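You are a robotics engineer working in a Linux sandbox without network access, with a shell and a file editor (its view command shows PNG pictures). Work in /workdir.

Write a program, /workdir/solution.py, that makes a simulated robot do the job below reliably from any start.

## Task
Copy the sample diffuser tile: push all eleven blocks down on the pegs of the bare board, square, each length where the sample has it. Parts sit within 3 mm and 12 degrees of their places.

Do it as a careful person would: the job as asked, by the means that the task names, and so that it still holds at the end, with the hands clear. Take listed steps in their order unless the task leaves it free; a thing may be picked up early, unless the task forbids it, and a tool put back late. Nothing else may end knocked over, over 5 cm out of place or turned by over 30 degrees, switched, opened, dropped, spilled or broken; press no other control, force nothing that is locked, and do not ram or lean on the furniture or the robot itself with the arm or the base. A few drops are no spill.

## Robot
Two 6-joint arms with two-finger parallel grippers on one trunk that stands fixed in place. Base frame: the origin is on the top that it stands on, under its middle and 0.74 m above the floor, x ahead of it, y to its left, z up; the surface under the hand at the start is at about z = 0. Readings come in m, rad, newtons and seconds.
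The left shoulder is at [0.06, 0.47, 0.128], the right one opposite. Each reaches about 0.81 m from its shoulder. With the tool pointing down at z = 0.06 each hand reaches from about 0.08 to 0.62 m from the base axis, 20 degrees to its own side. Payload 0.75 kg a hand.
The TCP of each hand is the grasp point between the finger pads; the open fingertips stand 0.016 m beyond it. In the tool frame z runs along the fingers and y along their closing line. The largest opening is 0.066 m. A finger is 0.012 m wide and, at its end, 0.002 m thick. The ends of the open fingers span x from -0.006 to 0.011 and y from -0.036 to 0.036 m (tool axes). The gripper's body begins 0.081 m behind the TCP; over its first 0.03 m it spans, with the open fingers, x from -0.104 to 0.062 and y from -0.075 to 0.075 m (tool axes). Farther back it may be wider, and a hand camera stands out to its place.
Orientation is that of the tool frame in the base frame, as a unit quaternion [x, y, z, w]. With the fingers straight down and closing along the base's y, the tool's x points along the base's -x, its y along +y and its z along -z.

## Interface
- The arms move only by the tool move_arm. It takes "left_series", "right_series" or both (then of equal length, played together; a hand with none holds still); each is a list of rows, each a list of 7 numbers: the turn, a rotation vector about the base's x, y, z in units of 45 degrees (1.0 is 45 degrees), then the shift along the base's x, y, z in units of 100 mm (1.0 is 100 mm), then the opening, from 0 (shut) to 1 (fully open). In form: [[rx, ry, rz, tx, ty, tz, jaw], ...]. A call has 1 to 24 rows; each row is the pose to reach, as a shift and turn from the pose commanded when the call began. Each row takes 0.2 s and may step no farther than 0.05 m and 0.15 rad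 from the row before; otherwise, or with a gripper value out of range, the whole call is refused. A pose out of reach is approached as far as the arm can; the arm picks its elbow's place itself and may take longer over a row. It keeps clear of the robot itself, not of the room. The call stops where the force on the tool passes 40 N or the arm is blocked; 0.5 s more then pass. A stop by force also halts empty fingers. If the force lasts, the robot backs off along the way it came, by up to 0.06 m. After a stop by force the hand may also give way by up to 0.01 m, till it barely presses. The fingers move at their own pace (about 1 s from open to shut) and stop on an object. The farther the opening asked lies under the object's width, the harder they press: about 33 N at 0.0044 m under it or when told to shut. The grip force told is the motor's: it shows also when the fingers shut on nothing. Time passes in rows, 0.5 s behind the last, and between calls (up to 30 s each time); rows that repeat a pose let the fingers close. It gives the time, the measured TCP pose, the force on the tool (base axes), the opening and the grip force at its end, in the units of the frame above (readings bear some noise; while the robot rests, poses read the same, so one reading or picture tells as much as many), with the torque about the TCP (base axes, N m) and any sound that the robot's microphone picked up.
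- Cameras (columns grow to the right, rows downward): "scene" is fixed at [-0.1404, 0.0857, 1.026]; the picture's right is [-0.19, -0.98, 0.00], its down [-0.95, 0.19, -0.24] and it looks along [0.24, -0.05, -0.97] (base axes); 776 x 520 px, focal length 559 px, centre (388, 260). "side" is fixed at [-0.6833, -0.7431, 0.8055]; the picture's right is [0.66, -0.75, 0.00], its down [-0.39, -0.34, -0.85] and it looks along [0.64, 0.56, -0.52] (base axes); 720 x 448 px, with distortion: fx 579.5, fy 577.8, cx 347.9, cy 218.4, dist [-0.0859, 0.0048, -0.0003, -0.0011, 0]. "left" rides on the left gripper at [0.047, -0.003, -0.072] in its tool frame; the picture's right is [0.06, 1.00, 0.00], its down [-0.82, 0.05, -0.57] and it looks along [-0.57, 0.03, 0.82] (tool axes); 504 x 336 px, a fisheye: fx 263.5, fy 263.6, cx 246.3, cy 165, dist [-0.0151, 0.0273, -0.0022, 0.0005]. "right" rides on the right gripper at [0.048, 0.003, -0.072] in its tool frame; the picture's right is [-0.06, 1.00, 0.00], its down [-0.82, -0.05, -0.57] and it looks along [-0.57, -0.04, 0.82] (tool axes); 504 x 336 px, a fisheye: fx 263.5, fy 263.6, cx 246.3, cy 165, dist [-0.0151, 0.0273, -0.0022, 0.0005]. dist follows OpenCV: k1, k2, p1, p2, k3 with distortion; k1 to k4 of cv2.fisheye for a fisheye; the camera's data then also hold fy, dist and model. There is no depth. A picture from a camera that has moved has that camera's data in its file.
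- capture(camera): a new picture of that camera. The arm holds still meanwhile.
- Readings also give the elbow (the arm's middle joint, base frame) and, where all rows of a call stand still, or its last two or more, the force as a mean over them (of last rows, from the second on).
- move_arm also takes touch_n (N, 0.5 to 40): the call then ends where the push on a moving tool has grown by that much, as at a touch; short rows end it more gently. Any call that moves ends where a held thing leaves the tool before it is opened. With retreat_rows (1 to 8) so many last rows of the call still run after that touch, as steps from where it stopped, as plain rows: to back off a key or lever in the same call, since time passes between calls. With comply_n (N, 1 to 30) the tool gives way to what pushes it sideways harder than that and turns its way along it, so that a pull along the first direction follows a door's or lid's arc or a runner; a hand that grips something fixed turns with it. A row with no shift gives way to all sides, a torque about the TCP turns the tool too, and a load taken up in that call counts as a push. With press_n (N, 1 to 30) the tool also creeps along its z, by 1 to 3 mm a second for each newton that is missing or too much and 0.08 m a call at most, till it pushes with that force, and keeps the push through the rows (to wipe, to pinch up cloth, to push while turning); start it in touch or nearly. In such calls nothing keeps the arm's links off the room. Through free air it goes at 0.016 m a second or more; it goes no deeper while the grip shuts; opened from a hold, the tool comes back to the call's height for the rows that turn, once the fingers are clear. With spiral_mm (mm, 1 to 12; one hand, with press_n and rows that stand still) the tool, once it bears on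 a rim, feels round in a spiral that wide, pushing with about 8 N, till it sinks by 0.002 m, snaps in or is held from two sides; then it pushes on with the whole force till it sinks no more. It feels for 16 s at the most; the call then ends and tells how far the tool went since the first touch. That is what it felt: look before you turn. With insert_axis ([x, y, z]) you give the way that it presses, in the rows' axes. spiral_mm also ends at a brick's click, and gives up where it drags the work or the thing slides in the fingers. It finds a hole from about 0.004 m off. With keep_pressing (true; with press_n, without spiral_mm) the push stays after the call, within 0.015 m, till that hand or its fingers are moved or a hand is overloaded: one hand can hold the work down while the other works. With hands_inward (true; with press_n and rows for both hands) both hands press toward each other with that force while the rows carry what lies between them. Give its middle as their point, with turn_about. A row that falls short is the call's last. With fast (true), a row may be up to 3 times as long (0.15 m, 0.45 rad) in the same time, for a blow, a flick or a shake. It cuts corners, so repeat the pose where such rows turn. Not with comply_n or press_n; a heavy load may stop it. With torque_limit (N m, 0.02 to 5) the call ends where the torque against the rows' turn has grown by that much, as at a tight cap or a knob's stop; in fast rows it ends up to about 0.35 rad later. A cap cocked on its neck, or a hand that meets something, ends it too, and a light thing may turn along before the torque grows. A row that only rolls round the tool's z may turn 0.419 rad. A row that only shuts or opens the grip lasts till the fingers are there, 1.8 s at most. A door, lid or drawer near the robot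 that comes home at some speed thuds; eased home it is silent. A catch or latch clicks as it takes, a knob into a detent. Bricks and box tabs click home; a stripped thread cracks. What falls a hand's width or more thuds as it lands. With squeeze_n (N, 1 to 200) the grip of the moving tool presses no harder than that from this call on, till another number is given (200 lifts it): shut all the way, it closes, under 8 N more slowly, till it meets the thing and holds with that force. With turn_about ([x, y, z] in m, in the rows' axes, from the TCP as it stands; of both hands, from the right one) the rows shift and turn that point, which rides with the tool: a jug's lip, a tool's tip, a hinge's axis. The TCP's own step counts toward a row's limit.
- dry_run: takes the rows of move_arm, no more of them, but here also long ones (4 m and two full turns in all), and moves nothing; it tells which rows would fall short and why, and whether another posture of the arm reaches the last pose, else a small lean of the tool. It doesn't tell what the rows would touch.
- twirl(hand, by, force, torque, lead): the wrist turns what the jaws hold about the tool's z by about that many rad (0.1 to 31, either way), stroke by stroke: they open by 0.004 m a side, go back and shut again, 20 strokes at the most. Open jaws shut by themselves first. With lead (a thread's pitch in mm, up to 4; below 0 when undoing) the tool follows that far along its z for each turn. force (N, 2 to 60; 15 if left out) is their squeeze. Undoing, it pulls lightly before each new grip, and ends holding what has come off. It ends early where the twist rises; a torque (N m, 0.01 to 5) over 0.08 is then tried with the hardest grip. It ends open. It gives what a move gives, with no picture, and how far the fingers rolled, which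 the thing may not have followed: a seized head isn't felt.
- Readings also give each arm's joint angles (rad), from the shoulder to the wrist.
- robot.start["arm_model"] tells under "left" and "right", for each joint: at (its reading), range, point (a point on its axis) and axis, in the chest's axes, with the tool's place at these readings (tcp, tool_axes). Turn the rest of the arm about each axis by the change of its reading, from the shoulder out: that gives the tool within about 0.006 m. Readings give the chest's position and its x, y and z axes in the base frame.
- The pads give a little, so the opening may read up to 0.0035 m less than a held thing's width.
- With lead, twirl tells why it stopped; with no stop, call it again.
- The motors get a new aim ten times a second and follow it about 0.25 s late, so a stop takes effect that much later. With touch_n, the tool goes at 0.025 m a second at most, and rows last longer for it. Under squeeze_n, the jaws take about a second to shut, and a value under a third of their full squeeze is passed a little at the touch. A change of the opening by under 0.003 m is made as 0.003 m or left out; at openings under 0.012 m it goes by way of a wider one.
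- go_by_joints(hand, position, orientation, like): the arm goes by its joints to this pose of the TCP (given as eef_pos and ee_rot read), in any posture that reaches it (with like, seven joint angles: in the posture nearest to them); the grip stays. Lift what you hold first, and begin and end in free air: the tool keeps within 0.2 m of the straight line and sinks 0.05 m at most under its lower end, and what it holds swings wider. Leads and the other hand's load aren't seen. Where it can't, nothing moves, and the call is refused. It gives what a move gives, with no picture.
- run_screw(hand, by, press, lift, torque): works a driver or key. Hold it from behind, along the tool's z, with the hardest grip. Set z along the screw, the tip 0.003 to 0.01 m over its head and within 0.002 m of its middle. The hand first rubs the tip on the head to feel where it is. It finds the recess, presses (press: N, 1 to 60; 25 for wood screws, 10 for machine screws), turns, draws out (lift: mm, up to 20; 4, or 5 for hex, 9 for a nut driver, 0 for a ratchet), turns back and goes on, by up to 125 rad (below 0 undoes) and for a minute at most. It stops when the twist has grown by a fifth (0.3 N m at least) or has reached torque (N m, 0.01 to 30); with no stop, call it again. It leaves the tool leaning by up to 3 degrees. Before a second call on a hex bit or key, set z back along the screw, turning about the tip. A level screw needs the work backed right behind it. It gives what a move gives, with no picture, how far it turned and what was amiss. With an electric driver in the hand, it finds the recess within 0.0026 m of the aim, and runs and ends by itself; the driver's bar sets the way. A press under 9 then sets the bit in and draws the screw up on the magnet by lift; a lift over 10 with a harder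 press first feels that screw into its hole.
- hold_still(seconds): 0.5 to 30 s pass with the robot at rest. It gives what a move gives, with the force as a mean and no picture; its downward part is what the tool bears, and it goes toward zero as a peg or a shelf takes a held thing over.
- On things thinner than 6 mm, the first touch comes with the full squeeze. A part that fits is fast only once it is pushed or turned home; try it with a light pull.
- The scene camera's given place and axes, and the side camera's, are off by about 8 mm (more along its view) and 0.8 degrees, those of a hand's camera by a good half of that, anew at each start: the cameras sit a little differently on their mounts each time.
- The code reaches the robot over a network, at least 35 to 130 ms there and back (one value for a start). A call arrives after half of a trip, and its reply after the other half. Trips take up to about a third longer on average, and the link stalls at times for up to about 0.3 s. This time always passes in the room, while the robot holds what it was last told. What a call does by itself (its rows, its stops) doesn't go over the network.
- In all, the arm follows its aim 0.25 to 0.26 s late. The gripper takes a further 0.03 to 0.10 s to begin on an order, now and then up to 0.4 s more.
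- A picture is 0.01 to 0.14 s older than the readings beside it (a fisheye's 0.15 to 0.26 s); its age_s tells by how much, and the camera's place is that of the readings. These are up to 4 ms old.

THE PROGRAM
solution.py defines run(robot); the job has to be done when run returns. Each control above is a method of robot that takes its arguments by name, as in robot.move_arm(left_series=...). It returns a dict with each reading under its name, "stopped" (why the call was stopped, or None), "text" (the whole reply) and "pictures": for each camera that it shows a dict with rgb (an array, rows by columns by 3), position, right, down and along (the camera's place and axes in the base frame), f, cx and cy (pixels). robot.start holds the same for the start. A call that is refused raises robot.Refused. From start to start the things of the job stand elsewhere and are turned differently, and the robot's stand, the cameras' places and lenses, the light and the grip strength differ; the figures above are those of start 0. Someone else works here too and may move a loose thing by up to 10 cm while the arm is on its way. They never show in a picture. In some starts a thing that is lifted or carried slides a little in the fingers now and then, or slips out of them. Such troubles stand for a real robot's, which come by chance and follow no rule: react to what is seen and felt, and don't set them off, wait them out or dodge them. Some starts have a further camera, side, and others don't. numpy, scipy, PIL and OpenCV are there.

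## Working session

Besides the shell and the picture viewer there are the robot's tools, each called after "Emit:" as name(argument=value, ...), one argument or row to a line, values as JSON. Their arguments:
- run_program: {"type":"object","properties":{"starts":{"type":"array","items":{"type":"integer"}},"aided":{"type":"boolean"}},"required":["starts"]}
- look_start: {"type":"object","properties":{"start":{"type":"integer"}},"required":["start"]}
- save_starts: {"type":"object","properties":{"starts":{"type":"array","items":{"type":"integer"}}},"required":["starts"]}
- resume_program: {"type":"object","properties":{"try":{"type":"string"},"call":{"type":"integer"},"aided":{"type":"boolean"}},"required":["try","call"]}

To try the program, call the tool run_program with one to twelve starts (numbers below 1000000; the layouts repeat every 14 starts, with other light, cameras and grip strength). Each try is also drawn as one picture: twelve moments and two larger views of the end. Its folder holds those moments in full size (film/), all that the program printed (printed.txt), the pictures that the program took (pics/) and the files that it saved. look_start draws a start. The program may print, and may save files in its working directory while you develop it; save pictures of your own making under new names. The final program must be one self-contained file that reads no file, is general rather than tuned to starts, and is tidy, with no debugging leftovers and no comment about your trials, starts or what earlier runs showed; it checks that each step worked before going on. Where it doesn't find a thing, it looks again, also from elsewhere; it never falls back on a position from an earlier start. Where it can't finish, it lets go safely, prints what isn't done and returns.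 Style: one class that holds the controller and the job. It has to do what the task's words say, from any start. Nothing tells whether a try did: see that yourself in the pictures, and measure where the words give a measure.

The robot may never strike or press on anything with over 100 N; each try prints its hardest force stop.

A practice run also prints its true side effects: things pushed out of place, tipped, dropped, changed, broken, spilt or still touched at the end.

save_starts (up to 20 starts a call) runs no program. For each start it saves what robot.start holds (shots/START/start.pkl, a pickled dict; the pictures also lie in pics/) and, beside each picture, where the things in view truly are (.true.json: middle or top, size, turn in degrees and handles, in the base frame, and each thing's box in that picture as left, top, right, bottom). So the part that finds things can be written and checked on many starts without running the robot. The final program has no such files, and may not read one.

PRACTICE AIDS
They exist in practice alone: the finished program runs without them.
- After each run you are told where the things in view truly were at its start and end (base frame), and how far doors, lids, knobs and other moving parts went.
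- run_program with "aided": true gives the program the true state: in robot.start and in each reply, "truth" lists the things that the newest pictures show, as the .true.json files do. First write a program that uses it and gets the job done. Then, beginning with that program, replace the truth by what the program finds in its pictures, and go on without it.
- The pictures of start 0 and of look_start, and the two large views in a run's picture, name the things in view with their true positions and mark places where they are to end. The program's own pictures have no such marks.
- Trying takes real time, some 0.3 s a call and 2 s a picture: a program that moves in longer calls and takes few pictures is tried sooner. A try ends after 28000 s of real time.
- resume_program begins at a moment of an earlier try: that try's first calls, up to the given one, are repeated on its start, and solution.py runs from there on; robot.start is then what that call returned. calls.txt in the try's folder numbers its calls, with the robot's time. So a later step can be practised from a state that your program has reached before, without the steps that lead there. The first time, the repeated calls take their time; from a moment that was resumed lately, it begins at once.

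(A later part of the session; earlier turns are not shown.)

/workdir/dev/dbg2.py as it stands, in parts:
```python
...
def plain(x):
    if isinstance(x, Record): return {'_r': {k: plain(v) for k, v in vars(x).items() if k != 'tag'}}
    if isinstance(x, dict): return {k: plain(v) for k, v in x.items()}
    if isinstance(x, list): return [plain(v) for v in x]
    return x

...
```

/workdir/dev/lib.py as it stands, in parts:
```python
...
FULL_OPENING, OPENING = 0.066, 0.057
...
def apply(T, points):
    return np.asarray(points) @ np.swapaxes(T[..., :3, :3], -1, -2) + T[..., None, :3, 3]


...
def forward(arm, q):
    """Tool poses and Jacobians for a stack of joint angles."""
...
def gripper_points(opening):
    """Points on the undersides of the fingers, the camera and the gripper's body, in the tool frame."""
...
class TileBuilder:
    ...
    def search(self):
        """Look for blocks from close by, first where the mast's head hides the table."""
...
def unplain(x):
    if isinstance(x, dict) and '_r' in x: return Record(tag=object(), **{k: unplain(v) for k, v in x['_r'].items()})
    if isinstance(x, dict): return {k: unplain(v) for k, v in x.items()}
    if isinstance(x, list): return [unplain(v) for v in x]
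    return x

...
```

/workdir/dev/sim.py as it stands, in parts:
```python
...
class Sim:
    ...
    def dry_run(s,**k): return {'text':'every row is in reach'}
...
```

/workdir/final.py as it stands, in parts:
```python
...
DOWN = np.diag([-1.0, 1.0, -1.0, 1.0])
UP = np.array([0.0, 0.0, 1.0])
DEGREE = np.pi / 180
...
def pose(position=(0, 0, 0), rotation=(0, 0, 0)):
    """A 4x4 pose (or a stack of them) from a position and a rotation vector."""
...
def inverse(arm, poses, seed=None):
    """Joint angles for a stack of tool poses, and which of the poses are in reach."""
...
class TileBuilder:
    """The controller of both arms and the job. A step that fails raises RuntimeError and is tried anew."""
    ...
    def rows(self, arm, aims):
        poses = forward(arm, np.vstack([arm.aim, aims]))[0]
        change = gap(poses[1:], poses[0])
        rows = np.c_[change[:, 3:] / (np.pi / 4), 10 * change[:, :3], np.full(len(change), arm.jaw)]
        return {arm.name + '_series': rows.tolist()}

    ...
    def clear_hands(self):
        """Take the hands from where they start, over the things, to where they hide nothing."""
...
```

```bash
cd /workdir; cat > dev/g3.py <<'EOF'

def run(robot):
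    import re
    j = TileBuilder(robot); j.clear_hands(); out = []
    for arm, azs in ((j.arms[0], (-20, -70, -120)), (j.arms[1], (45,))):
        for az, pitch, z, yaw in itertools.product(azs, (0, 12, 24, -12, -24), (0.02, 0.05), range(-180, 180, 30)):
            if z > 0.03 and (pitch or az != -70): continue
            rs = np.arange(0.25, 0.095, -0.008)
            P = np.c_[arm.points[0, 0] + rs * np.cos(az * DEGREE), arm.points[0, 1] + rs * np.sin(az * DEGREE), 0 * rs + z]
            Ts = pose(P, (az + yaw + 1e-3) * DEGREE * UP) @ DOWN @ pose(rotation=(0, -pitch * DEGREE, 0))
            q0, ok = inverse(arm, Ts[:1])
            if not ok[0]: out.append((arm.name, az, pitch, z, yaw, None, None, 'noik')); continue
            qs = list(np.linspace(arm.aim, q0[0], 5)[1:4]); q = q0[0]
            for T in Ts:
                q2, ok = inverse(arm, T[None], q)
                if not ok[0]: break
                q = q2[0]; qs.append(q)
            try: t = robot.dry_run(**j.rows(arm, np.array(qs)))['text']
            except robot.Refused as e: t = 'refused ' + str(e)
            out.append((arm.name, az, pitch, z, yaw, np.array(qs), rs, t))
    pickle.dump(dict(out=out, arms=plain(j.arms)), open('out.pkl', 'wb'))
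EOF
cat final.py dev/dbg.py dev/dbg2.py dev/g3.py > solution.py
```

```text
(no output)
```

Emit:
run_program(
  starts=[2],
  aided=true,
)

```text
start 2: the program ran to its end; ended at 37 s after 235 calls; force stops 0; side effects: none; picture: runs/022_start2/film.png
truly, at the start (base frame, m): pegged diffuser board middle [0.158, 0.051, 0.015], turned -74.0 degrees; medium diffuser block middle [0.027, 0.12, 0.028], turned -117.0 degrees; short diffuser block middle [0.078, -0.257, 0.015], turned -95.0 degrees; long diffuser block middle [0.123, -0.137, 0.04], turned -109.0 degrees; short diffuser block middle [0.113, 0.313, 0.015], turned -129.0 degrees; short diffuser block middle [0.145, -0.23, 0.015], turned -96.0 degrees; extra long diffuser block middle [0.127, 0.243, 0.053], turned -65.0 degrees; long diffuser block middle [0.239, 0.234, 0.04], turned -72.0 degrees; long diffuser block middle [-0.021, -0.17, 0.04], turned -73.0 degrees; short diffuser block middle [0.313, 0.28, 0.015], turned -72.0 degrees; extra long diffuser block middle [0.191, -0.133, 0.053], turned -81.0 degrees; medium diffuser block middle [0.163, -0.301, 0.028], turned -83.0 degrees; sample sign middle [0.49, -0.141, 0.107], turned -103.0 degrees; sample diffuser tile middle [0.377, 0.121, 0.062], turned -101.0 degrees; offcuts carton middle [0.5, 0.458, 0.06], turned -86.0 degrees
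truly, at the end (base frame, m): pegged diffuser board middle [0.158, 0.051, 0.015], turned -74.0 degrees; medium diffuser block middle [0.027, 0.12, 0.028], turned -117.0 degrees; short diffuser block middle [0.078, -0.257, 0.015], turned -95.0 degrees; long diffuser block middle [0.123, -0.137, 0.04], turned -109.0 degrees; short diffuser block middle [0.113, 0.313, 0.015], turned -129.0 degrees; short diffuser block middle [0.145, -0.23, 0.015], turned -96.0 degrees; extra long diffuser block middle [0.127, 0.243, 0.053], turned -65.0 degrees; long diffuser block middle [0.239, 0.234, 0.04], turned -72.0 degrees; long diffuser block middle [-0.021, -0.17, 0.04], turned -73.0 degrees; short diffuser block middle [0.313, 0.28, 0.015], turned -72.0 degrees; extra long diffuser block middle [0.191, -0.133, 0.053], turned -81.0 degrees; medium diffuser block middle [0.163, -0.301, 0.028], turned -83.0 degrees; offcuts carton middle [0.5, 0.458, 0.06], turned -86.0 degrees; sample diffuser tile middle [0.377, 0.121, 0.062], turned -101.0 degrees
```

```bash
cd /workdir/dev; cat > t27.py <<'EOF'
from lib import *
import re
print=builtins.print
D=pickle.load(open('../runs/022_start2/out.pkl','rb'));arms={a.name:a for a in unplain(D['arms'])}
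tab={};data=[]
for name,az,pitch,z,yaw,qs,rs,t in D['out']:
    if qs is None: s=' --- '
    else:
        m=re.search(r'fall short: row ([\d, ]+) \(row \d+: ([^;]*); short by ([\d.]+) m and ([\d.]+)',t)
        if 'refused' in t: s=' ref '
        elif not m: s='<%3d '%(rs[len(qs)-4]*1e3); data+=[(name,q,0) for q in qs[3:]]
        else:
            rows=[int(x) for x in m[1].split(',')];k=rows[0]-4
            s='%3d%s '%(rs[max(k,0)]*1e3,'b' if 'body' in m[2] else 'j' if 'joint' in m[2] else '?') if k>=0 else ' pre '
            if 'body' in m[2] and k>=0: data+=[(name,q,0) for q in qs[3:3+k]]+[(name,qs[3+k],1)]
    tab.setdefault((name[0],az,pitch,z),[]).append(s)
print(' '*22+''.join('%4d '%y for y in range(-180,180,30)))
for k,v in tab.items(): print('%-22s'%(k,),''.join(v))
pickle.dump(data,open('../tmp/body.pkl','wb'))
a=arms['left'];print(a.points*1e3,a.axes,a.at)
EOF
python3 t27.py
```

```text
                      -180 -150 -120  -90  -60  -30    0   30   60   90  120  150 
('l', -20, 0, 0.02)     --- 145b 169b 169b 177b 153b 129b 145b 169b 169b 169b 153b 
('l', -20, 12, 0.02)    --- 137b 161b 169b 177b 169b 177b 169b 177b 169b 169b 145b 
('l', -20, 24, 0.02)    --- 121b 153b 169b 193b 177b 201b 185b 193b 177b 161b 129b 
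('l', -20, -12, 0.02)   --- 161b 177b 169b 169b 145b 121b 137b 161b 169b 177b 169b 
('l', -20, -24, 0.02)   --- 234b 193b 177b 161b 137b 113b 129b 153b 169b 193b 234b 
('l', -70, 0, 0.02)     --- 250j 250j 161b 161b 145b 129b 153b 161b 161b 161b 145b 
('l', -70, 0, 0.05)     --- 250j 250j 153b 153b 145b 121b 145b 153b 153b 153b 145b 
('l', -70, 12, 0.02)    --- 250j 250j 161b 169b 169b 169b 161b 169b 169b 153b 137b 
('l', -70, 24, 0.02)    --- 250j 250j 177b 185b 185b 185b 177b 185b 169b 145b 129b 
('l', -70, -12, 0.02)   --- 250j 250j 169b 153b 137b 121b 145b 161b 161b 169b 161b 
('l', -70, -24, 0.02)   --- 250j 250j 169b 145b 129b 105b 129b 153b 177b 185b 234b 
('l', -120, 0, 0.02)    ---  pre 250j 250j 169b 145b 129b 153b 169b 169b 169b 145b 
('l', -120, 12, 0.02)   ---  pre  pre 250j 185b 177b 185b 161b 185b 177b 161b 137b 
('l', -120, 24, 0.02)   ---  pre  pre 250j 193b 185b 201b 177b 193b 169b 153b 129b 
('l', -120, -12, 0.02)  ---  pre 250j 250j 169b 137b 113b 137b 169b 177b 185b 161b 
('l', -120, -24, 0.02)  ---  pre 250j 250j 153b 129b 105b 129b 161b 177b 193b 225b 
('r', 45, 0, 0.02)      --- 145b 169b 169b 177b 153b 129b 145b 177b 169b 177b 250j 
('r', 45, 12, 0.02)     --- 137b 161b 169b 177b 169b 185b 169b 177b 169b 169b 250j 
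('r', 45, 24, 0.02)     --- 121b 153b 169b 193b 177b 201b 185b 193b 177b 161b 250j 
('r', 45, -12, 0.02)    --- 161b 177b 169b 169b 145b 121b 137b 169b 169b 177b 250j 
('r', 45, -24, 0.02)    --- 234b 201b 177b 161b 137b 113b 129b 153b 169b 193b 250b 
[[ 60.1 469.9  80. ]
 [ 60.1 469.9 128. ]
 [ 50.9 476.4 433.7]
 [203.2 367.5 504. ]
 [279.3 313.  539.2]
 [277.9 314.  434.4]] [[ 0.    0.   -1.  ]
 [ 0.58  0.81  0.  ]
 [ 0.58  0.81  0.  ]
 [-0.76  0.54 -0.35]
 [ 0.58  0.81 -0.  ]
 [ 0.01 -0.01  1.  ]] [ 0.62 -0.23  1.44  0.    1.95  0.62]
```

```bash
cd /workdir/dev; cat > t28.py <<'EOF'
from lib import *
from scipy.optimize import least_squares
print=builtins.print
D=pickle.load(open('../runs/022_start2/out.pkl','rb'));arms={a.name:a for a in unplain(D['arms'])}
data=pickle.load(open('../tmp/body.pkl','rb'))
Ts=[]
for name,q,bad in data:
    if bad:
        a=arms[name];T=forward(a,q[None])[0][0];T[:2,3]-=a.points[0,:2];T[:2,3]*=1+.004/np.linalg.norm(T[:2,3]);Ts.append(T)
Ts=np.array(Ts);print(len(Ts))
def dist(p,Ts):
    x0,x1,b,z0,c,cz,br,bz,R,h,rr=p
    P=np.array([(x,y,z) for x in (x0,x1) for y in (-b,0,b) for z in (z0,)]+[(c,0,cz),(br,0,bz)])
    W=apply(Ts,P);d=np.hypot(np.hypot(W[...,0],W[...,1]),np.maximum(W[...,2]-h,0))-R
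    W=apply(Ts,[(0,0,-.12),(0,0,-.16),(0,0,-.2)]);d2=np.hypot(W[...,0],W[...,1])-rr
    return np.c_[d,d2]
r=least_squares(lambda p:dist(p,Ts).min(1)/.004,[-.035,.035,.075,-.09,.06,-.07,-.06,-.1,.085,.1,.1],loss='soft_l1')
print(r.x*1e3);e=dist(r.x,Ts);print(np.percentile(e.min(1)*1e3,[0,5,25,50,75,95,100]),np.bincount(e.argmin(1)))
G=gripper_points(FULL_OPENING);G=G[G[:,0]>-.06]
for h in (.06,.08,.1,.13,.3):
    W=apply(Ts,G);d=np.hypot(np.hypot(W[...,0],W[...,1]),np.maximum(W[...,2]-h,0)).min(1);print(h,np.percentile(d*1e3,[0,5,25,50,75,95,100]))
EOF
python3 t28.py
```

```text
200
[ -14.58   16.09   48.41  -27.87   46.41  -39.46 -154.26  -99.69  290.48 -215.25  117.33]
[-8.67 -5.02 -1.85 -0.23  1.71  6.85 25.63] [30  0 47 42 12 46 15  6  1  0  1]
0.06 [ 78.64  85.48  97.16 104.25 108.63 116.74 164.73]
0.08 [ 74.87  79.25  91.22  99.54 103.06 112.69 162.67]
0.1 [ 68.74  78.87  88.46  97.12 101.65 112.51 155.13]
0.13 [ 64.01  76.39  86.99  96.22 101.4  112.02 145.52]
0.3 [ 64.    72.12  84.38  95.63 101.09 108.53 134.12]
```

```bash
cd /workdir; echo S4; sed -n '/== move right/,/Trouble/p' runs/021_start4/trace.txt | grep -v steer | head -40 | cut -c1-175; echo S7; grep -n "slipped" -B8 -A32 runs/021_start7/trace.txt | grep -v steer | cut -c1-200
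```

```text
S4
== move right beige [   0.65 -304.76] cell 4 cost 2.1 pitch 0 1.0s
13 r m 0.91/497 b0.68 E [13.7 -1.  -0.5 -0.7 -2.   2.6] pick err [11.93  4.07 71.92  0.8   0.84 -0.09] seen 0.99 F [-0.  2.  1.] 0.1s
15 r m 0.97/392 b0.60 E [13.7 -0.7  0.3 -0.7 -1.8  3. ] pick err [-0.18 -2.58 29.58 -0.68 -0.29  0.23] seen 0.99 F [ 0. -0.  0.] 0.1s
17 r m 0.98/348 b0.00 E [12.5 -0.6  0.9 -0.8 -1.5  3.2] pick err [-0.38 -0.95 -1.31 -0.52 -0.17  0.06] seen 0.99 F [0. 0. 0.] 0.1s
18 gripped 0.0356 33.4
20 r m 0.84/297 b0.67 E [ 8.6 -4.4 -0.1 -1.8 -1.5  2.3] off [ 4.21 -3.12] z 25.6 tilt 0.4 yaw 0.9 | held 0.90 foot [-1.32 -0.35 24.25] F [-1. -4. -2.] 0.1s
22 r m 0.83/272 b0.80 E [ 8.4 -4.5 -0.6 -1.6 -1.6  2.3] off [1.   0.63] z 16.3 tilt 0.4 yaw 0.2 | held 0.93 foot [-1.28 -0.26 24.24] F [-0. -4.  0.] 0.1s
24 r m 0.77/275 b0.64 E [ 8.3 -4.3  0.3 -1.4 -1.8  2.4] off [-0.86  1.36] z 15.3 tilt 0.5 yaw -0.1 | held 0.90 foot [-1.3  -0.3  24.22] F [-1. -3.  0.] 0.1s
26 r m 0.84/267 b0.82 E [ 8.9 -4.8 -0.3 -1.4 -1.7  2.2] off [0.2  0.04] z 14.9 tilt 0.6 yaw -0.1 | held 0.90 foot [-1.3  -0.25 24.27] F [ 0. -3. -1.] 0.1s
28 r m 0.87/245 b0.88 E [ 8.9 -4.6 -0.1 -1.5 -1.6  2.2] off [-0.02  0.06] z 7.5 tilt 1.2 yaw -0.1 | held 0.92 foot [-1.41 -0.16 24.38] F [-1. -3. -1.] 0.1s
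30 r m 0.81/250 b0.76 E [ 8.5 -6.2 -0.8 -1.7 -1.7  2.3] off [0.11 0.55] z -0.4 tilt 1.1 yaw -0.3 | held 0.97 foot [-1.39 -0.3  23.96] F [-1. -3. 17.] 0.1s
34 r m 0.83/513 b0.77 E [ 8.4 -5.3 -0.3 -1.4 -1.8  2.1]  F [-0.  0. -2.] 0.1s
34 seated 4 seen 0.92 friction [ -2.03 -20.09 -14.85   0.96   4.86   2.94   4.84  10.28   9.21   1.33   2.63   3.54]
== move right beige [ 240.14 -309.01] cell 11 cost 2.3 pitch 0 0.8s
37 r m 0.75/561 b0.51 E [ 7.1 -6.   0.5 -2.8 -0.4  2.7] pick err [ 2.1  11.81 74.27 -0.05 -0.91 -1.43] seen 0.99 F [2. 2. 0.] 0.1s
39 r m 0.94/427 b0.86 E [ 5.7 -6.2  0.3 -2.8 -0.2  3.2] pick err [ 0.35 -2.   30.31 -0.45 -0.02  0.18] seen 0.99 F [-0.  0.  0.] 0.1s
41 r m 0.99/390 b0.98 E [ 5.4 -4.8  0.6 -2.8 -0.1  3.5] pick err [ 0.05 -0.58  0.92 -0.19  0.22  0.27] seen 0.99 F [-0.  1.  0.] 0.1s
42 gripped 0.0354 33.0
44 r m 0.90/534 b0.84 E [ 8.6 -5.1 -0.1 -1.6 -1.7  2.6] off [-0.48  2.06] z 52.4 tilt 15.9 yaw 0.6 | held 0.68 foot [-4.41 -3.36 21.11] F [-1. -2.  0.] 0.2s
46 r m 0.95/341 b0.95 E [ 9.5 -4.7  1.6 -1.6 -1.6  2.4] off [1.51 2.11] z 30.3 tilt 1.6 yaw -0.4 | held 0.55 foot [-4.31 -3.36 21.17] F [ 0. -4. 20.] 0.2s
48 r m 0.84/317 b0.82 E [ 9.3 -4.8  1.2 -1.6 -1.6  2.5] off [1.1  6.41] z 24.5 tilt 1.4 yaw 0.0 | held 0.32 foot [-4.31 -3.36 21.17] F [ 1.  0. 26.] 0.2s
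50 r m 0.88/301 b0.87 E [ 9.1 -4.6  2.2 -1.5 -1.8  2.6] off [0.98 4.59] z 21.7 tilt 0.6 yaw 0.1 | held 0.33 foot [-4.31 -3.36 21.17] F [ 1.  3. 27.] 0.2s
52 r m 0.90/290 b0.90 E [ 9.1 -4.7  1.9 -1.5 -1.8  2.6] off [0.86 5.14] z 21.7 tilt 0.4 yaw -0.1 | held 0.54 foot [-4.74 -3.32 20.89] F [ 3.  3. 30.] 0.1s
53 STOPPED stopped in row 2 (right hand): the force on the tool passed its limit at 43 N (the readings are from after the stop); the commanded pose is now the measured one
Trouble: the right arm was stopped on its way
S7
96-118 dry_run ["right hand would fall short: row 4, 5, 6, 7, 8, 9, 10, 11, 12, 13 (row 4: the arm would meet the robot's body; short by 0.005 m and 0.017 rad; another"]
97-119 dry_run ["right hand would fall short: row 8, 9, 10, 11, 12, 13, 14, 15 (row 8: the arm would meet the robot's body; short by 0.027 m and 0.157 rad; another pos"]
98-== move right beige [ 320.73 -285.59] cell 11 cost 4.4 pitch 0 5.0s
99-122 r m 0.99/236 b0.00 E [ 8.2  8.1  2.4  1.5  0.4 -6.5] pick err [ 3.47  9.83 64.2  -0.23  0.17  2.43] seen 1.00 F [-2. -2.  0.] 0.2s
100-124 r m 0.99/222 b0.00 E [ 9.   8.1  2.1  1.2  0.5 -6.6] pick err [-1.46  0.76 31.98 -0.45  0.39  0.43] seen 0.99 F [1. 0. 2.] 0.1s
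101-126 r m 0.99/276 b0.00 E [ 9.1  8.3  2.6  1.8 -0.4 -6.8] pick err [-0.14 -0.76  1.22  0.42 -0.55 -0.07] seen 0.99 F [-1.  0.  1.] 0.1s
102-127 gripped 0.0354 22.9
103-128 STOPPED stopped in row 5 (right hand): the held thing left the tool; the commanded pose is now the measured one
104:Trouble: the block slipped out of the hand
105-131 stock [('be', -16, -327, 15), ('or', 130, -264, 27), ('br', 155, 122, 52), ('te', 43, -194, 40), ('te', 181, -205, 40), ('te', 112, 192, 40), ('br', 251, -256, 53), ('or', 14, 106, 28), ('be',
106-132 dry_run ["right hand would fall short: row 10, 11, 12, 13, 14, 15, 16, 17, 18 (row 10: the arm would meet the robot's body; short by 0.029 m and 0.175 rad; anot"]
107-133 dry_run ["right hand would fall short: row 10, 11, 12, 13, 14, 15, 16, 17, 18 (row 10: the arm would meet the robot's body; short by 0.011 m and 0.07 rad; anoth"]
108-134 dry_run ["right hand would fall short: row 8, 9, 10, 11, 12, 13, 14, 15, 16 (row 8: the arm would meet the robot's body; short by 0.031 m and 0.192 rad; another"]
109-135 dry_run ["right hand would fall short: row 7, 8, 9, 10, 11, 12, 13, 14, 15 (row 7: the arm would meet the robot's body; short by 0.004 m and 0.0 rad; another po"]
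110-136 dry_run ["right hand would fall short: row 8, 9, 10, 11, 12, 13, 14, 15 (row 8: the arm would meet the robot's body; short by 0.039 m and 0.087 rad; another pos"]
111-137 dry_run ["right hand would fall short: row 7, 8, 9, 10, 11, 12, 13, 14 (row 7: the arm would meet the robot's body; short by 0.013 m and 0.035 rad; another post"]
112-138 dry_run ["right hand would fall short: row 8, 9, 10, 11, 12, 13, 14, 15 (row 8: the arm would meet the robot's body; short by 0.028 m and 0.175 rad; another pos"]
113-139 dry_run ["right hand would fall short: row 10, 11, 12, 13, 14, 15, 16, 17, 18 (row 10: the arm would meet the robot's body; short by 0.023 m and 0.227 rad; anot"]
114-140 dry_run ["right hand would fall short: row 10, 11, 12, 13, 14, 15, 16, 17, 18 (row 10: the arm would meet the robot's body; short by 0.015 m and 0.157 rad; anot"]
115-141 dry_run ["right hand would fall short: row 8, 9, 10, 11, 12, 13, 14, 15 (row 8: the arm would meet the robot's body; short by 0.003 m and 0.035 rad; another pos"]
116-142 dry_run ["right hand would fall short: row 11, 12, 13, 14, 15, 16, 17, 18 (row 11: the arm would meet the robot's body; short by 0.03 m and 0.175 rad; another p"]
117-143 dry_run ["right hand would fall short: row 7, 8, 9, 10, 11, 12, 13, 14 (row 7: the arm would meet the robot's body; short by 0.004 m and 0.0 rad; another postur"]
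118-144 dry_run ["right hand would fall short: row 6, 7, 8, 9, 10, 11 (row 6: the arm would meet the robot's body; short by 0.01 m and 0.017 rad; another posture of the"]
119-145 dry_run ["right hand would fall short: row 6, 7, 8, 9, 10, 11 (row 6: the arm would meet the robot's body; short by 0.01 m and 0.017 rad; another posture of the"]
120-146 dry_run ["right hand would fall short: row 10, 11, 12, 13, 14, 15, 16, 17, 18 (row 10: the arm would meet the robot's body; short by 0.011 m and 0.07 rad; anoth"]
121-147 dry_run ["right hand would fall short: row 7, 8, 9, 10, 11, 12, 13, 14 (row 7: the arm would meet the robot's body; short by 0.006 m and 0.017 rad; another post"]
122-148 dry_run ["right hand would fall short: row 8, 9, 10, 11, 12, 13, 14, 15 (row 8: the arm would meet the robot's body; short by 0.003 m and 0.035 rad; another pos"]
123-149 dry_run ["right hand would fall short: row 6, 7, 8, 9, 10, 11, 12, 13 (row 6: the arm would meet the robot's body; short by 0.013 m and 0.035 rad; another postu"]
124-150 dry_run ["right hand would fall short: row 6, 7, 8, 9, 10, 11, 12, 13 (row 6: the arm would meet the robot's body; short by 0.038 m and 0.087 rad; another postu"]
125-151 dry_run ["right hand would fall short: row 12, 13, 14, 15, 16, 17, 18, 19, 22 (row 12: the arm would meet the robot's body; short by 0.013 m and 0.14 rad; anoth"]
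126-152 dry_run ["right hand would fall short: row 8, 9, 10, 11, 12, 13, 14, 15 (row 8: the arm would meet the robot's body; short by 0.013 m and 0.017 rad; another pos"]
127-153 dry_run ["right hand would fall short: row 12, 13, 14, 15, 16, 17, 18, 19, 23 (row 12: the arm would meet the robot's body; short by 0.024 m and 0.244 rad; anot"]
128-154 dry_run ["right hand would fall short: row 10, 11, 12, 13, 14, 15, 16 (row 10: the arm would meet the robot's body; short by 0.024 m and 0.157 rad; another post"]
129-155 dry_run ["right hand would fall short: row 5, 6, 7, 8, 9, 10 (row 5: the arm would meet the robot's body; short by 0.043 m and 0.07 rad; another posture of the "]
130-156 dry_run ["right hand would fall short: row 5, 6, 7, 8, 9, 10, 11, 12 (row 5: the arm would meet the robot's body; short by 0.042 m and 0.07 rad; another posture"]
131-157 dry_run ["right hand would fall short: row 10, 11, 12, 13, 14, 15, 16, 17, 18 (row 10: the arm would meet the robot's body; short by 0.011 m and 0.07 rad; anoth"]
132-158 dry_run ["right hand would fall short: row 7, 8, 9, 10, 11, 12, 13, 14, 15 (row 7: the arm would meet the robot's body; short by 0.005 m and 0.017 rad; another "]
133-159 dry_run ["right hand would fall short: row 10, 11, 12, 13, 14, 15, 16, 17, 18 (row 10: the arm would meet the robot's body; short by 0.012 m and 0.07 rad; anoth"]
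134-160 dry_run ["right hand would fall short: row 10, 11, 12, 13, 14, 15, 16, 17, 18 (row 10: the arm would meet the robot's body; short by 0.024 m and 0.244 rad; anot"]
135-161 dry_run ["right hand would fall short: row 8, 9, 10, 11, 12, 13, 14, 15 (row 8: the arm would meet the robot's body; short by 0.041 m and 0.122 rad; another pos"]
136-162 dry_run ["right hand would fall short: row 10, 11, 12, 13, 14, 15, 16, 17, 18 (row 10: the arm would meet the robot's body; short by 0.014 m and 0.14 rad; anoth"]
```

```bash
cd /workdir; cat > dev/mont.py <<'EOF'
import sys,cv2,numpy as np,glob
run=sys.argv[1];ims=[]
for n in sys.argv[2:]:
    f=glob.glob(f'/workdir/runs/{run}/{n}.jpg')+glob.glob(f'/workdir/runs/{run}/f{n:0>3}.jpg')+glob.glob(f'/workdir/runs/{run}/s{n:0>3}.jpg')
    im=cv2.resize(cv2.imread(f[0]),(756,504),interpolation=cv2.INTER_AREA);cv2.putText(im,n,(5,22),0,.8,(0,255,255),2);ims.append(im)
if len(ims)%2: ims.append(0*ims[0])
cv2.imwrite('/workdir/tmp/m.jpg',np.vstack([np.hstack(ims[i:i+2]) for i in range(0,len(ims),2)]),[1,88])
EOF
python3 dev/mont.py 021_start4 41 44 46 52; cd dev; python3 - <<'EOF'
import pickle,numpy as np
L=pickle.load(open('../runs/021_start4/log.pkl','rb'))['log']
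for n in range(41,47):
    name,kw,r=L[n];print(n,name,r['clock'],r['right_gripper_width'],r['right_grip_force'],r['right_eef_pos'],r['stopped'],len(kw.get('right_series',[])))
    if name=='capture':print([(t['name'][:6],t['centre'],t['yaw'],t['tilt']) for t in r['truth'] if 'block' in t['name'] and t['centre'][1]<-.0])
L=pickle.load(open('../runs/021_start7/log.pkl','rb'))['log']
for n in range(126,132):
    name,kw,r=L[n];print(n,name,r['clock'],r['right_gripper_width'],r['right_grip_force'],r['right_eef_pos'],r['stopped'],len(kw.get('right_series',[])),[l for l in r['text'].split('\n') if 'sound' in l or 'hear' in l])
    if name=='capture':print([(t['name'][:6],t['centre'],t['yaw'],t['tilt']) for t in r['truth'] if 'block' in t['name'] and t['centre'][1]<-.2])
print(np.array(L[128][1]['right_series'])[:8].round(2))
EOF
```

```text
Traceback (most recent call last):
  File "<stdin>", line 4, in <module>
KeyError: 'clock'
```

View /workdir/tmp/m.jpg

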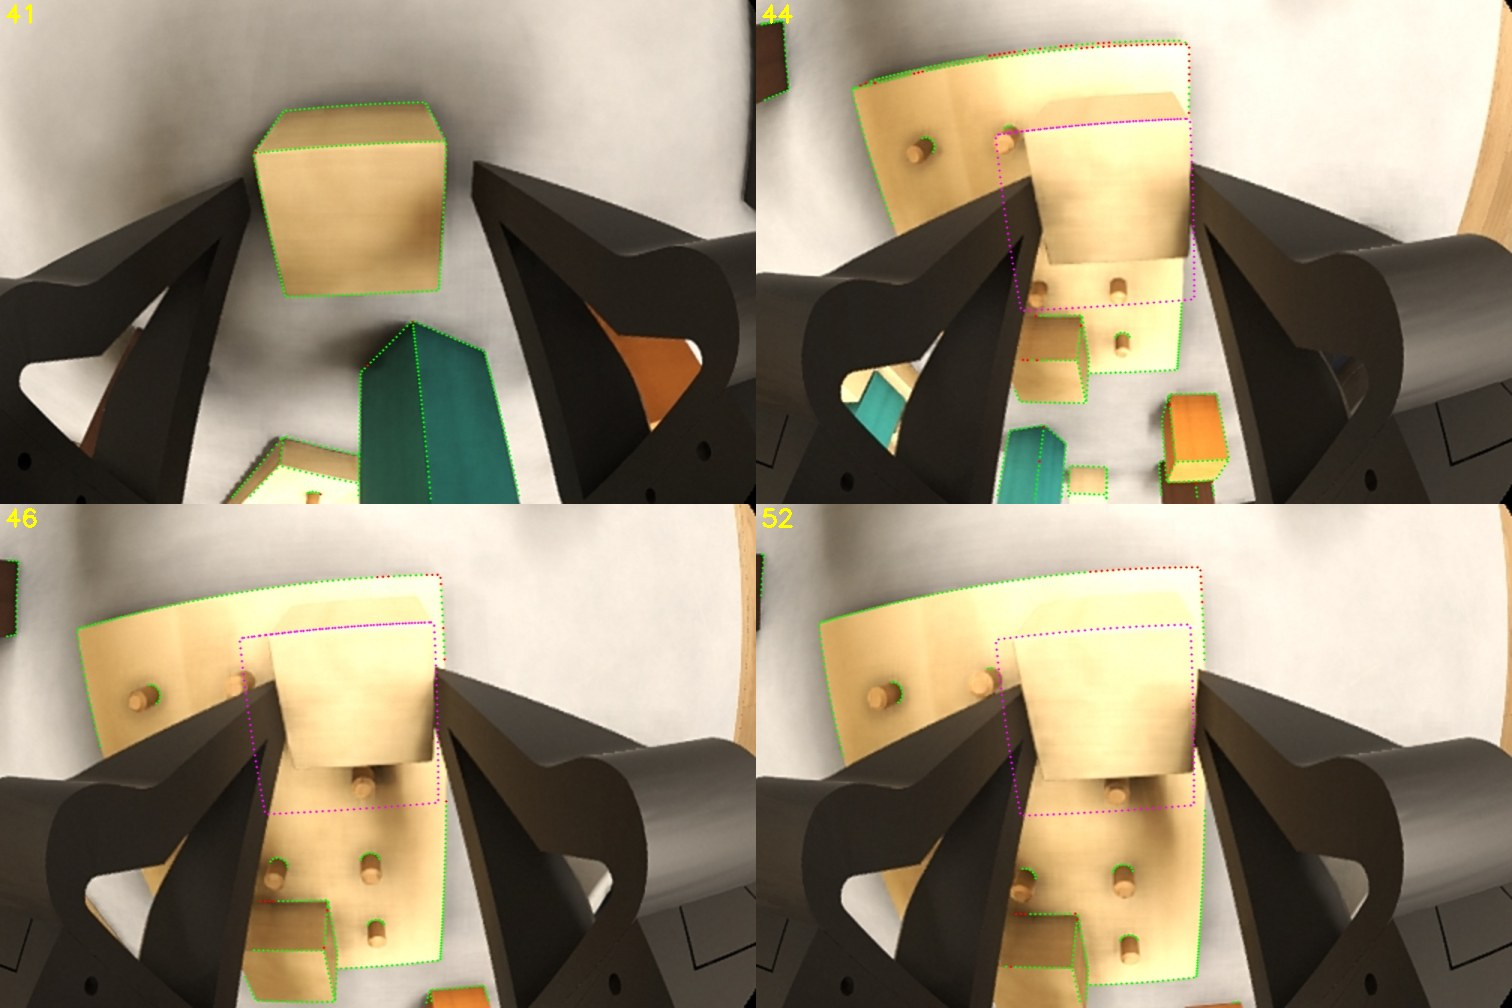

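```bash
cd /workdir/dev; python3 - <<'EOF'
import pickle,numpy as np
L=pickle.load(open('../runs/021_start4/log.pkl','rb'))['log']
print(L[41][2]['truth'][1])
for n in range(41,47):
    name,kw,r=L[n];print(n,name,r['right_gripper_width'],r['right_grip_force'],r['right_eef_pos'],r['stopped'],len(kw.get('right_series',[])))
    if name=='capture':print([(t['name'][:6],t['centre'],t['yaw'],t['tilt']) for t in r['truth'] if 'short' in t['name'] and t['centre'][1]<-.0])
L=pickle.load(open('../runs/021_start7/log.pkl','rb'))['log']
for n in range(126,132):
    name,kw,r=L[n];print(n,name,r['right_gripper_width'],r['right_grip_force'],r['right_eef_pos'],r['stopped'],len(kw.get('right_series',[])),[l for l in r['text'].split('\n') if 'sound' in l or 'hear' in l])
    if name=='capture':print([(t['name'][:6],t['centre'],t['yaw'],t['tilt']) for t in r['truth'] if 'block' in t['name'] and t['centre'][1]<-.24])
print(np.array(L[128][1]['right_series'])[:8].round(2))
EOF
cd ..; for s in 1 2 3 4 5 6 7 8 9 10; do echo S$s $(grep gripped runs/021_start$s/trace.txt | awk '{printf "%s ",$4}'); done; grep -v "dry_run\|steer" runs/021_start7/trace.txt | sed -n '/slipped/,$p' | head -40 | cut -c1-170
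```

```text
{'name': 'medium diffuser block', 'centre': [0.099, 0.099, 0.028], 'size': [0.036, 0.036, 0.055], 'yaw': -103.0, 'tilt': 0, 'foot_top_z': [0.0, 0.055]}
S1 32.8 32.5 33.3 32.5 32.9 33.1
S2 29.7 29.6 30.2
S3 32.9 32.6 33.1 32.8
S4 33.4 33.0
S5 32.6 33.0 33.0 32.6
S6 33.1 33.0 33.4 33.1 32.6 33.3 32.7 33.0 33.2 32.3 32.9 33.2
S7 22.7 23.7 22.9 23.3
S8 33.4 32.9 33.1 33.0 32.5 32.6 32.9 32.6 32.9 33.2 32.9
S9 32.7 32.8 32.9 32.5 32.6 32.7 32.7 33.3 33.0 33.1 32.7
S10 32.8 33.0 32.7 32.9 33.1 33.3 32.5 32.8 33.4 32.5 33.3
Trouble: the block slipped out of the hand
131 stock [('be', -16, -327, 15), ('or', 130, -264, 27), ('br', 155, 122, 52), ('te', 43, -194, 40), ('te', 181, -205, 40), ('te', 112, 192, 40), ('br', 251, -256, 53), (
== move right beige [ 321.39 -284.49] cell 11 cost 4.4 pitch 0 4.9s
176 r m 0.63/215 b0.00 E [ 7.7  6.2  2.4  1.4  0.3 -7.9] pick err [-0.94 -3.12 64.1  -0.32  0.72 -1.28] seen 0.29 F [ 1. -0.  0.] 0.2s
176 stock [('be', -16, -327, 15), ('or', 130, -264, 27), ('br', 155, 122, 52), ('te', 43, -194, 40), ('te', 181, -205, 40), ('te', 112, 192, 40), ('br', 251, -258, 53), (
Trouble: the beige block is not where it was
178 stock [('be', -16, -327, 15), ('or', 130, -264, 27), ('br', 155, 122, 52), ('te', 42, -194, 40), ('te', 181, -206, 40), ('te', 112, 192, 40), ('br', 251, -257, 53), (
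== move right beige [ 319.49 -279.19] cell 11 cost 3.5 pitch 0 3.8s
214 r m 0.92/538 b0.87 E [11.4  4.4  2.2  1.4  0.9 -5.6] pick err [ 5.15  0.35 66.5  -0.46  0.81  1.24] seen 0.99 F [-1. -2.  1.] 0.1s
216 r m 0.94/395 b0.86 E [11.4  3.6  2.5  1.1  0.9 -5.8] pick err [-3.63 -1.73 29.08 -0.54  0.47  0.61] seen 0.99 F [ 1. -1.  1.] 0.1s
218 r m 0.93/380 b0.77 E [11.3  5.   2.6  0.8  0.7 -5.4] pick err [-1.96 -0.01  0.87 -0.1  -0.38 -0.27] seen 0.99 F [-1.  2.  0.] 0.1s
219 gripped 0.0354 23.3
221 r m 0.89/410 b0.86 E [ 3.4  0.4  3.5  1.   1.9 -5.6] off [ 0.19 -4.45] z 50.3 tilt 0.2 yaw 0.7 | held 0.90 foot [ 1.45 -0.38 24.98] F [-0. -3.  0.] 0.2s
223 r m 0.92/456 b0.92 E [ 3.5  0.7  3.3  1.   1.5 -5.8] off [-0.66 -2.08] z 13.3 tilt 0.3 yaw 0.2 | held 0.79 foot [ 1.52 -0.16 24.97] F [1. 1. 1.] 0.2s
225 r m 0.93/453 b0.93 E [ 3.3  0.9  3.   1.1  1.5 -5.8] off [-1.07 -1.08] z 12.4 tilt 0.3 yaw -0.4 | held 0.81 foot [ 1.38 -0.13 25.04] F [ 0.  2. -1.] 0.1s
227 r m 0.92/463 b0.92 E [ 3.1  0.4  2.4  0.9  1.7 -5.7] off [ 0.08 -0.28] z 13.9 tilt 0.8 yaw -0.4 | held 0.86 foot [ 1.53 -0.09 24.87] F [ 1.  3. -0.] 0.1s
229 r m 0.94/472 b0.94 E [ 3.1  0.3  2.5  1.   1.6 -5.7] off [-0.31  2.44] z 11.7 tilt 1.4 yaw -0.1 | held 0.87 foot [ 1.53 -0.15 24.88] F [ 1. -2.  6.] 0.1s
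230 STOPPED stopped in row 3 (right hand): it sank and bears again, or is held from two sides; the commanded pose is now the measured one
230 move_arm ['the right tool went since the first touch: [0.0005, 0.0049, -0.0089]']
232 r m 0.89/480 b0.87 E [ 3.9  0.9  2.5  1.   1.6 -5.7] off [-0.52  8.62] z 2.6 tilt 2.0 yaw -0.1 | held 0.32 foot [ 1.53 -0.15 24.88] F [-0.  0.  4.] 0.2s
234 r m 0.91/485 b0.90 E [ 3.6 -0.9  2.5  1.   1.6 -5.7] off [-0.54  9.49] z -0.8 tilt 2.6 yaw -0.2 | held 0.30 foot [ 1.53 -0.15 24.88] F [-0. -3. 17.] 0.2s
236 r m 0.89/490 b0.88 E [ 3.8 -1.9  1.8  1.   1.6 -5.8] off [-1.27  6.46] z -6.2 tilt 4.1 yaw -0.1 | held 0.73 foot [ 6.17  0.4  23.59] F [ 0. -7. 21.] 0.2s
238 r m 0.90/462 b0.90 E [ 3.3 -0.4  2.9  0.9  1.5 -5.8] off [-0.27  4.26] z 1.4 tilt 1.2 yaw -0.6 | held 0.60 foot [ 4.46 -0.67 25.06] F [ 0. -2. -1.] 0.2s
240 r m 0.89/375 b0.88 E [ 3.3 -1.8  2.6  0.9  1.2 -5.7] off [-2.08  6.89] z -6.4 tilt 0.9 yaw -0.8 | held 0.75 foot [ 4.6  -0.7  24.77] F [-1. -5.  9.] 0.2s
242 r m 0.92/480 b0.93 E [ 2.6 -6.8  2.8  0.9  1.4 -5.8] off [-2.27  6.71] z -6.0 tilt 1.0 yaw -0.4 | held 0.72 foot [ 5.35 -0.46 24.08] F [-3. -7. 21.] 0.3s
244 r m 0.94/462 b0.93 E [ 2.5 -6.7  3.1  0.9  1.3 -5.7] off [-2.56  5.9 ] z 12.0 tilt 0.8 yaw -0.3 | held 0.59 foot [ 4.66 -0.03 24.64] F [-0. -1. -1.] 0.2s
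246 r m 0.97/454 b0.97 E [ 2.5 -6.6  2.8  0.8  1.4 -5.8] off [0.27 9.97] z 9.4 tilt 10.0 yaw -0.1 | held 0.59 foot [-2.76 -2.4  28.88] F [-0. -0. -1.] 0.2s
248 r m 0.88/293 b0.88 E [ 2.5 -6.6  3.2  0.7  0.5 -5.6] off [1.34 9.12] z -10.6 tilt 0.9 yaw -0.2 | held 0.73 foot [-2.97 -2.53 29.45] F [-2. -4.  4.] 0.2s
250 r m 0.88/301 b0.88 E [ 2.2 -8.2  3.5  0.7  0.5 -5.6] off [ 1.81 12.17] z -12.3 tilt 5.2 yaw -0.1 | held 0.70 foot [-5.62 -2.93 30.39] F [-1. -5. 14.] 0.1s
252 r m 0.91/321 b0.91 E [ 1.2 -8.1  3.3  0.9  0.3 -5.4] off [-0.19 11.11] z 15.4 tilt 0.8 yaw -0.6 | held 0.49 foot [-5.62 -2.93 30.39] F [ 0. -3. -0.] 0.2s
254 r m 0.84/273 b0.87 E [ 0.9 -7.8  3.3  0.9 -0.1 -5.4] off [ 0.75 -3.19] z 10.9 tilt 1.6 yaw -0.5 | held 0.46 foot [-5.62 -2.93 30.39] F [ 1.  4. -1.] 0.2s
256 r m 0.91/278 b0.90 E [ 1.5 -8.2  3.3  0.9  0.1 -5.5] off [-2.71  1.42] z 12.1 tilt 3.5 yaw 1.8 | held 0.53 foot [-5.86 -1.04 30.51] F [ 1.  3. -1.] 0.1s
258 r m 0.90/283 b0.92 E [ 1.  -8.   2.6  1.   0.1 -5.3] off [-0.56  1.93] z 13.5 tilt 4.0 yaw -1.2 | held 0.57 foot [-6.63 -3.33 30.16] F [ 1.  3. -1.] 0.1s
260 r m 0.90/280 b0.90 E [ 1.3 -8.   3.   1.  -0.2 -5.5] off [0.27 2.98] z 16.7 tilt 2.4 yaw -0.4 | held 0.58 foot [-7.04 -3.87 30.25] F [-0. -3. -0.] 0.2s
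262 r m 0.88/274 b0.89 E [ 1.6 -8.1  3.1  0.9 -0.3 -5.4] off [-0.9   1.27] z 14.9 tilt 0.9 yaw 0.2 | held 0.50 foot [-7.04 -3.87 30.25] F [-1. -4.  0.] 0.1s
264 r m 0.85/277 b0.88 E [ 1.5 -8.1  2.7  0.9 -0.3 -5.3] off [-0.01  1.03] z 15.1 tilt 3.1 yaw -0.2 | held 0.50 foot [-8.   -4.73 30.03] F [-1. -2. -0.] 0.1s
266 r m 0.83/251 b0.87 E [ 1.7 -8.   3.5  0.5 -0.4 -5.3] off [-0.98  1.  ] z 15.4 tilt 0.1 yaw 0.2 | held 0.42 foot [-8.   -4.73 30.03] F [-0. -3.  0.] 0.2s
268 r m 0.82/248 b0.84 E [ 1.5 -7.6  3.4  0.4 -0.3 -5.3] off [0.63 1.31] z 7.9 tilt 0.7 yaw -0.2 | held 0.46 foot [-8.   -4.73 30.03] F [-0. -3.  0.] 0.1s
270 r m 0.87/240 b0.87 E [ 2.5 -3.3  3.7  0.3 -0.1 -6. ] off [1.36 6.48] z -10.0 tilt 0.3 yaw -0.3 | held 0.63 foot [-8.45 -4.74 30.65] F [0. 1. 3.] 0.2s
272 r m 0.89/238 b0.89 E [ 2.7 -3.   2.9  0.2 -0.1 -6.1] off [1.31 8.12] z -12.5 tilt 0.4 yaw -0.4 | held 0.63 foot [-8.45 -4.69 30.6 ] F [-1. -0. 13.] 0.1sTraceback (most recent call last):
  File "<stdin>", line 5, in <module>
KeyError: 'right_gripper_width'
```

```bash
cd /workdir/dev; python3 - <<'EOF'
import pickle,numpy as np
def show(run,ns,f):
    L=pickle.load(open(f'../runs/{run}/log.pkl','rb'))['log']
    for n in ns:
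        name,kw,r=L[n]
        if name=='capture':print(n,[(t['name'][:6],t['centre'],t['yaw'],t['tilt']) for t in r['truth'] if f(t)])
        else: print(n,name,r.get('right_gripper_width'),r.get('right_grip_force'),r.get('right_eef_pos'),len(kw.get('right_series',[])),[l for l in r['text'].split('\n') if 'sound' in l or 'hear' in l])
    return L
show('021_start4',range(41,47),lambda t:'short' in t['name'] and t['centre'][1]<0)
L=show('021_start7',[126,127,128,129,130,131,176,218,219,220,221,229,232,234,236],lambda t:'block' in t['name'] and t['centre'][1]<-.05 and t['centre'][0]>.1 and 'short' in t['name'])
print(np.array(L[128][1]['right_series'])[:8].round(2))
EOF
python3 mont.py 021_start7 176 229 232 236
```

```text
41 [('short ', [0.171, -0.011, 0.033], -96.0, 0), ('short ', [0.24, -0.316, 0.015], -65.0, 0)]
42 move_arm 0.0354 33.0 [0.2355, -0.3087, 0.0253] 3 []
43 move_arm 0.0348 33.1 [0.1125, -0.1142, 0.092] 13 []
44 [('short ', [0.171, -0.011, 0.033], -96.0, 0), ('short ', [0.119, -0.122, 0.067], -95.0, 1)]
45 move_arm 0.0348 32.6 [0.1154, -0.1091, 0.0687] 7 []
46 [('short ', [0.171, -0.011, 0.033], -96.0, 0), ('short ', [0.12, -0.123, 0.047], -96.0, 15)]
126 [('short ', [0.31, -0.287, 0.015], -74.0, 0)]
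127 move_arm 0.0354 22.9 [0.3122, -0.2935, 0.0238] 3 []
128 move_arm 0.0 18.0 [0.3143, -0.2928, 0.142] 24 []
129 go_by_joints 0.0 18.3 [0.3138, -0.2928, 0.1422] 0 []
130 move_arm 0.0 18.2 [0.2434, -0.4719, 0.2682] 15 []
131 [('short ', [0.309, -0.283, 0.015], -48.0, 0)]
176 [('short ', [0.309, -0.283, 0.015], -48.0, 0)]
218 [('short ', [0.309, -0.283, 0.015], -48.0, 0)]
219 move_arm 0.0354 23.3 [0.3045, -0.282, 0.0226] 3 []
220 move_arm 0.0354 23.3 [0.1316, -0.0958, 0.0903] 17 []
221 [('short ', [0.127, -0.1, 0.083], -102.0, 1)]
229 [('short ', [0.128, -0.094, 0.045], -103.0, 1)]
232 [('short ', [0.129, -0.086, 0.04], -103.0, 32)]
234 [('short ', [0.129, -0.084, 0.04], -103.0, 32)]
236 [('short ', [0.13, -0.082, 0.04], -103.0, 32)]
[[ 0.03 -0.04 -0.    0.06  0.05  0.4   0.  ]
 [ 0.03 -0.05 -0.01  0.05  0.05  0.7   0.  ]
 [ 0.03 -0.05 -0.01  0.04  0.04  1.    0.  ]
 [ 0.03 -0.05 -0.01  0.04  0.04  1.3   0.  ]
 [ 0.03 -0.05  0.11 -0.03  0.1   1.33  0.  ]
 [ 0.01 -0.02  0.24 -0.14  0.14  1.27  0.  ]
 [ 0.01 -0.02  0.36 -0.21  0.21  1.27  0.  ]
 [ 0.01 -0.02  0.49 -0.28  0.28  1.27  0.  ]]
```

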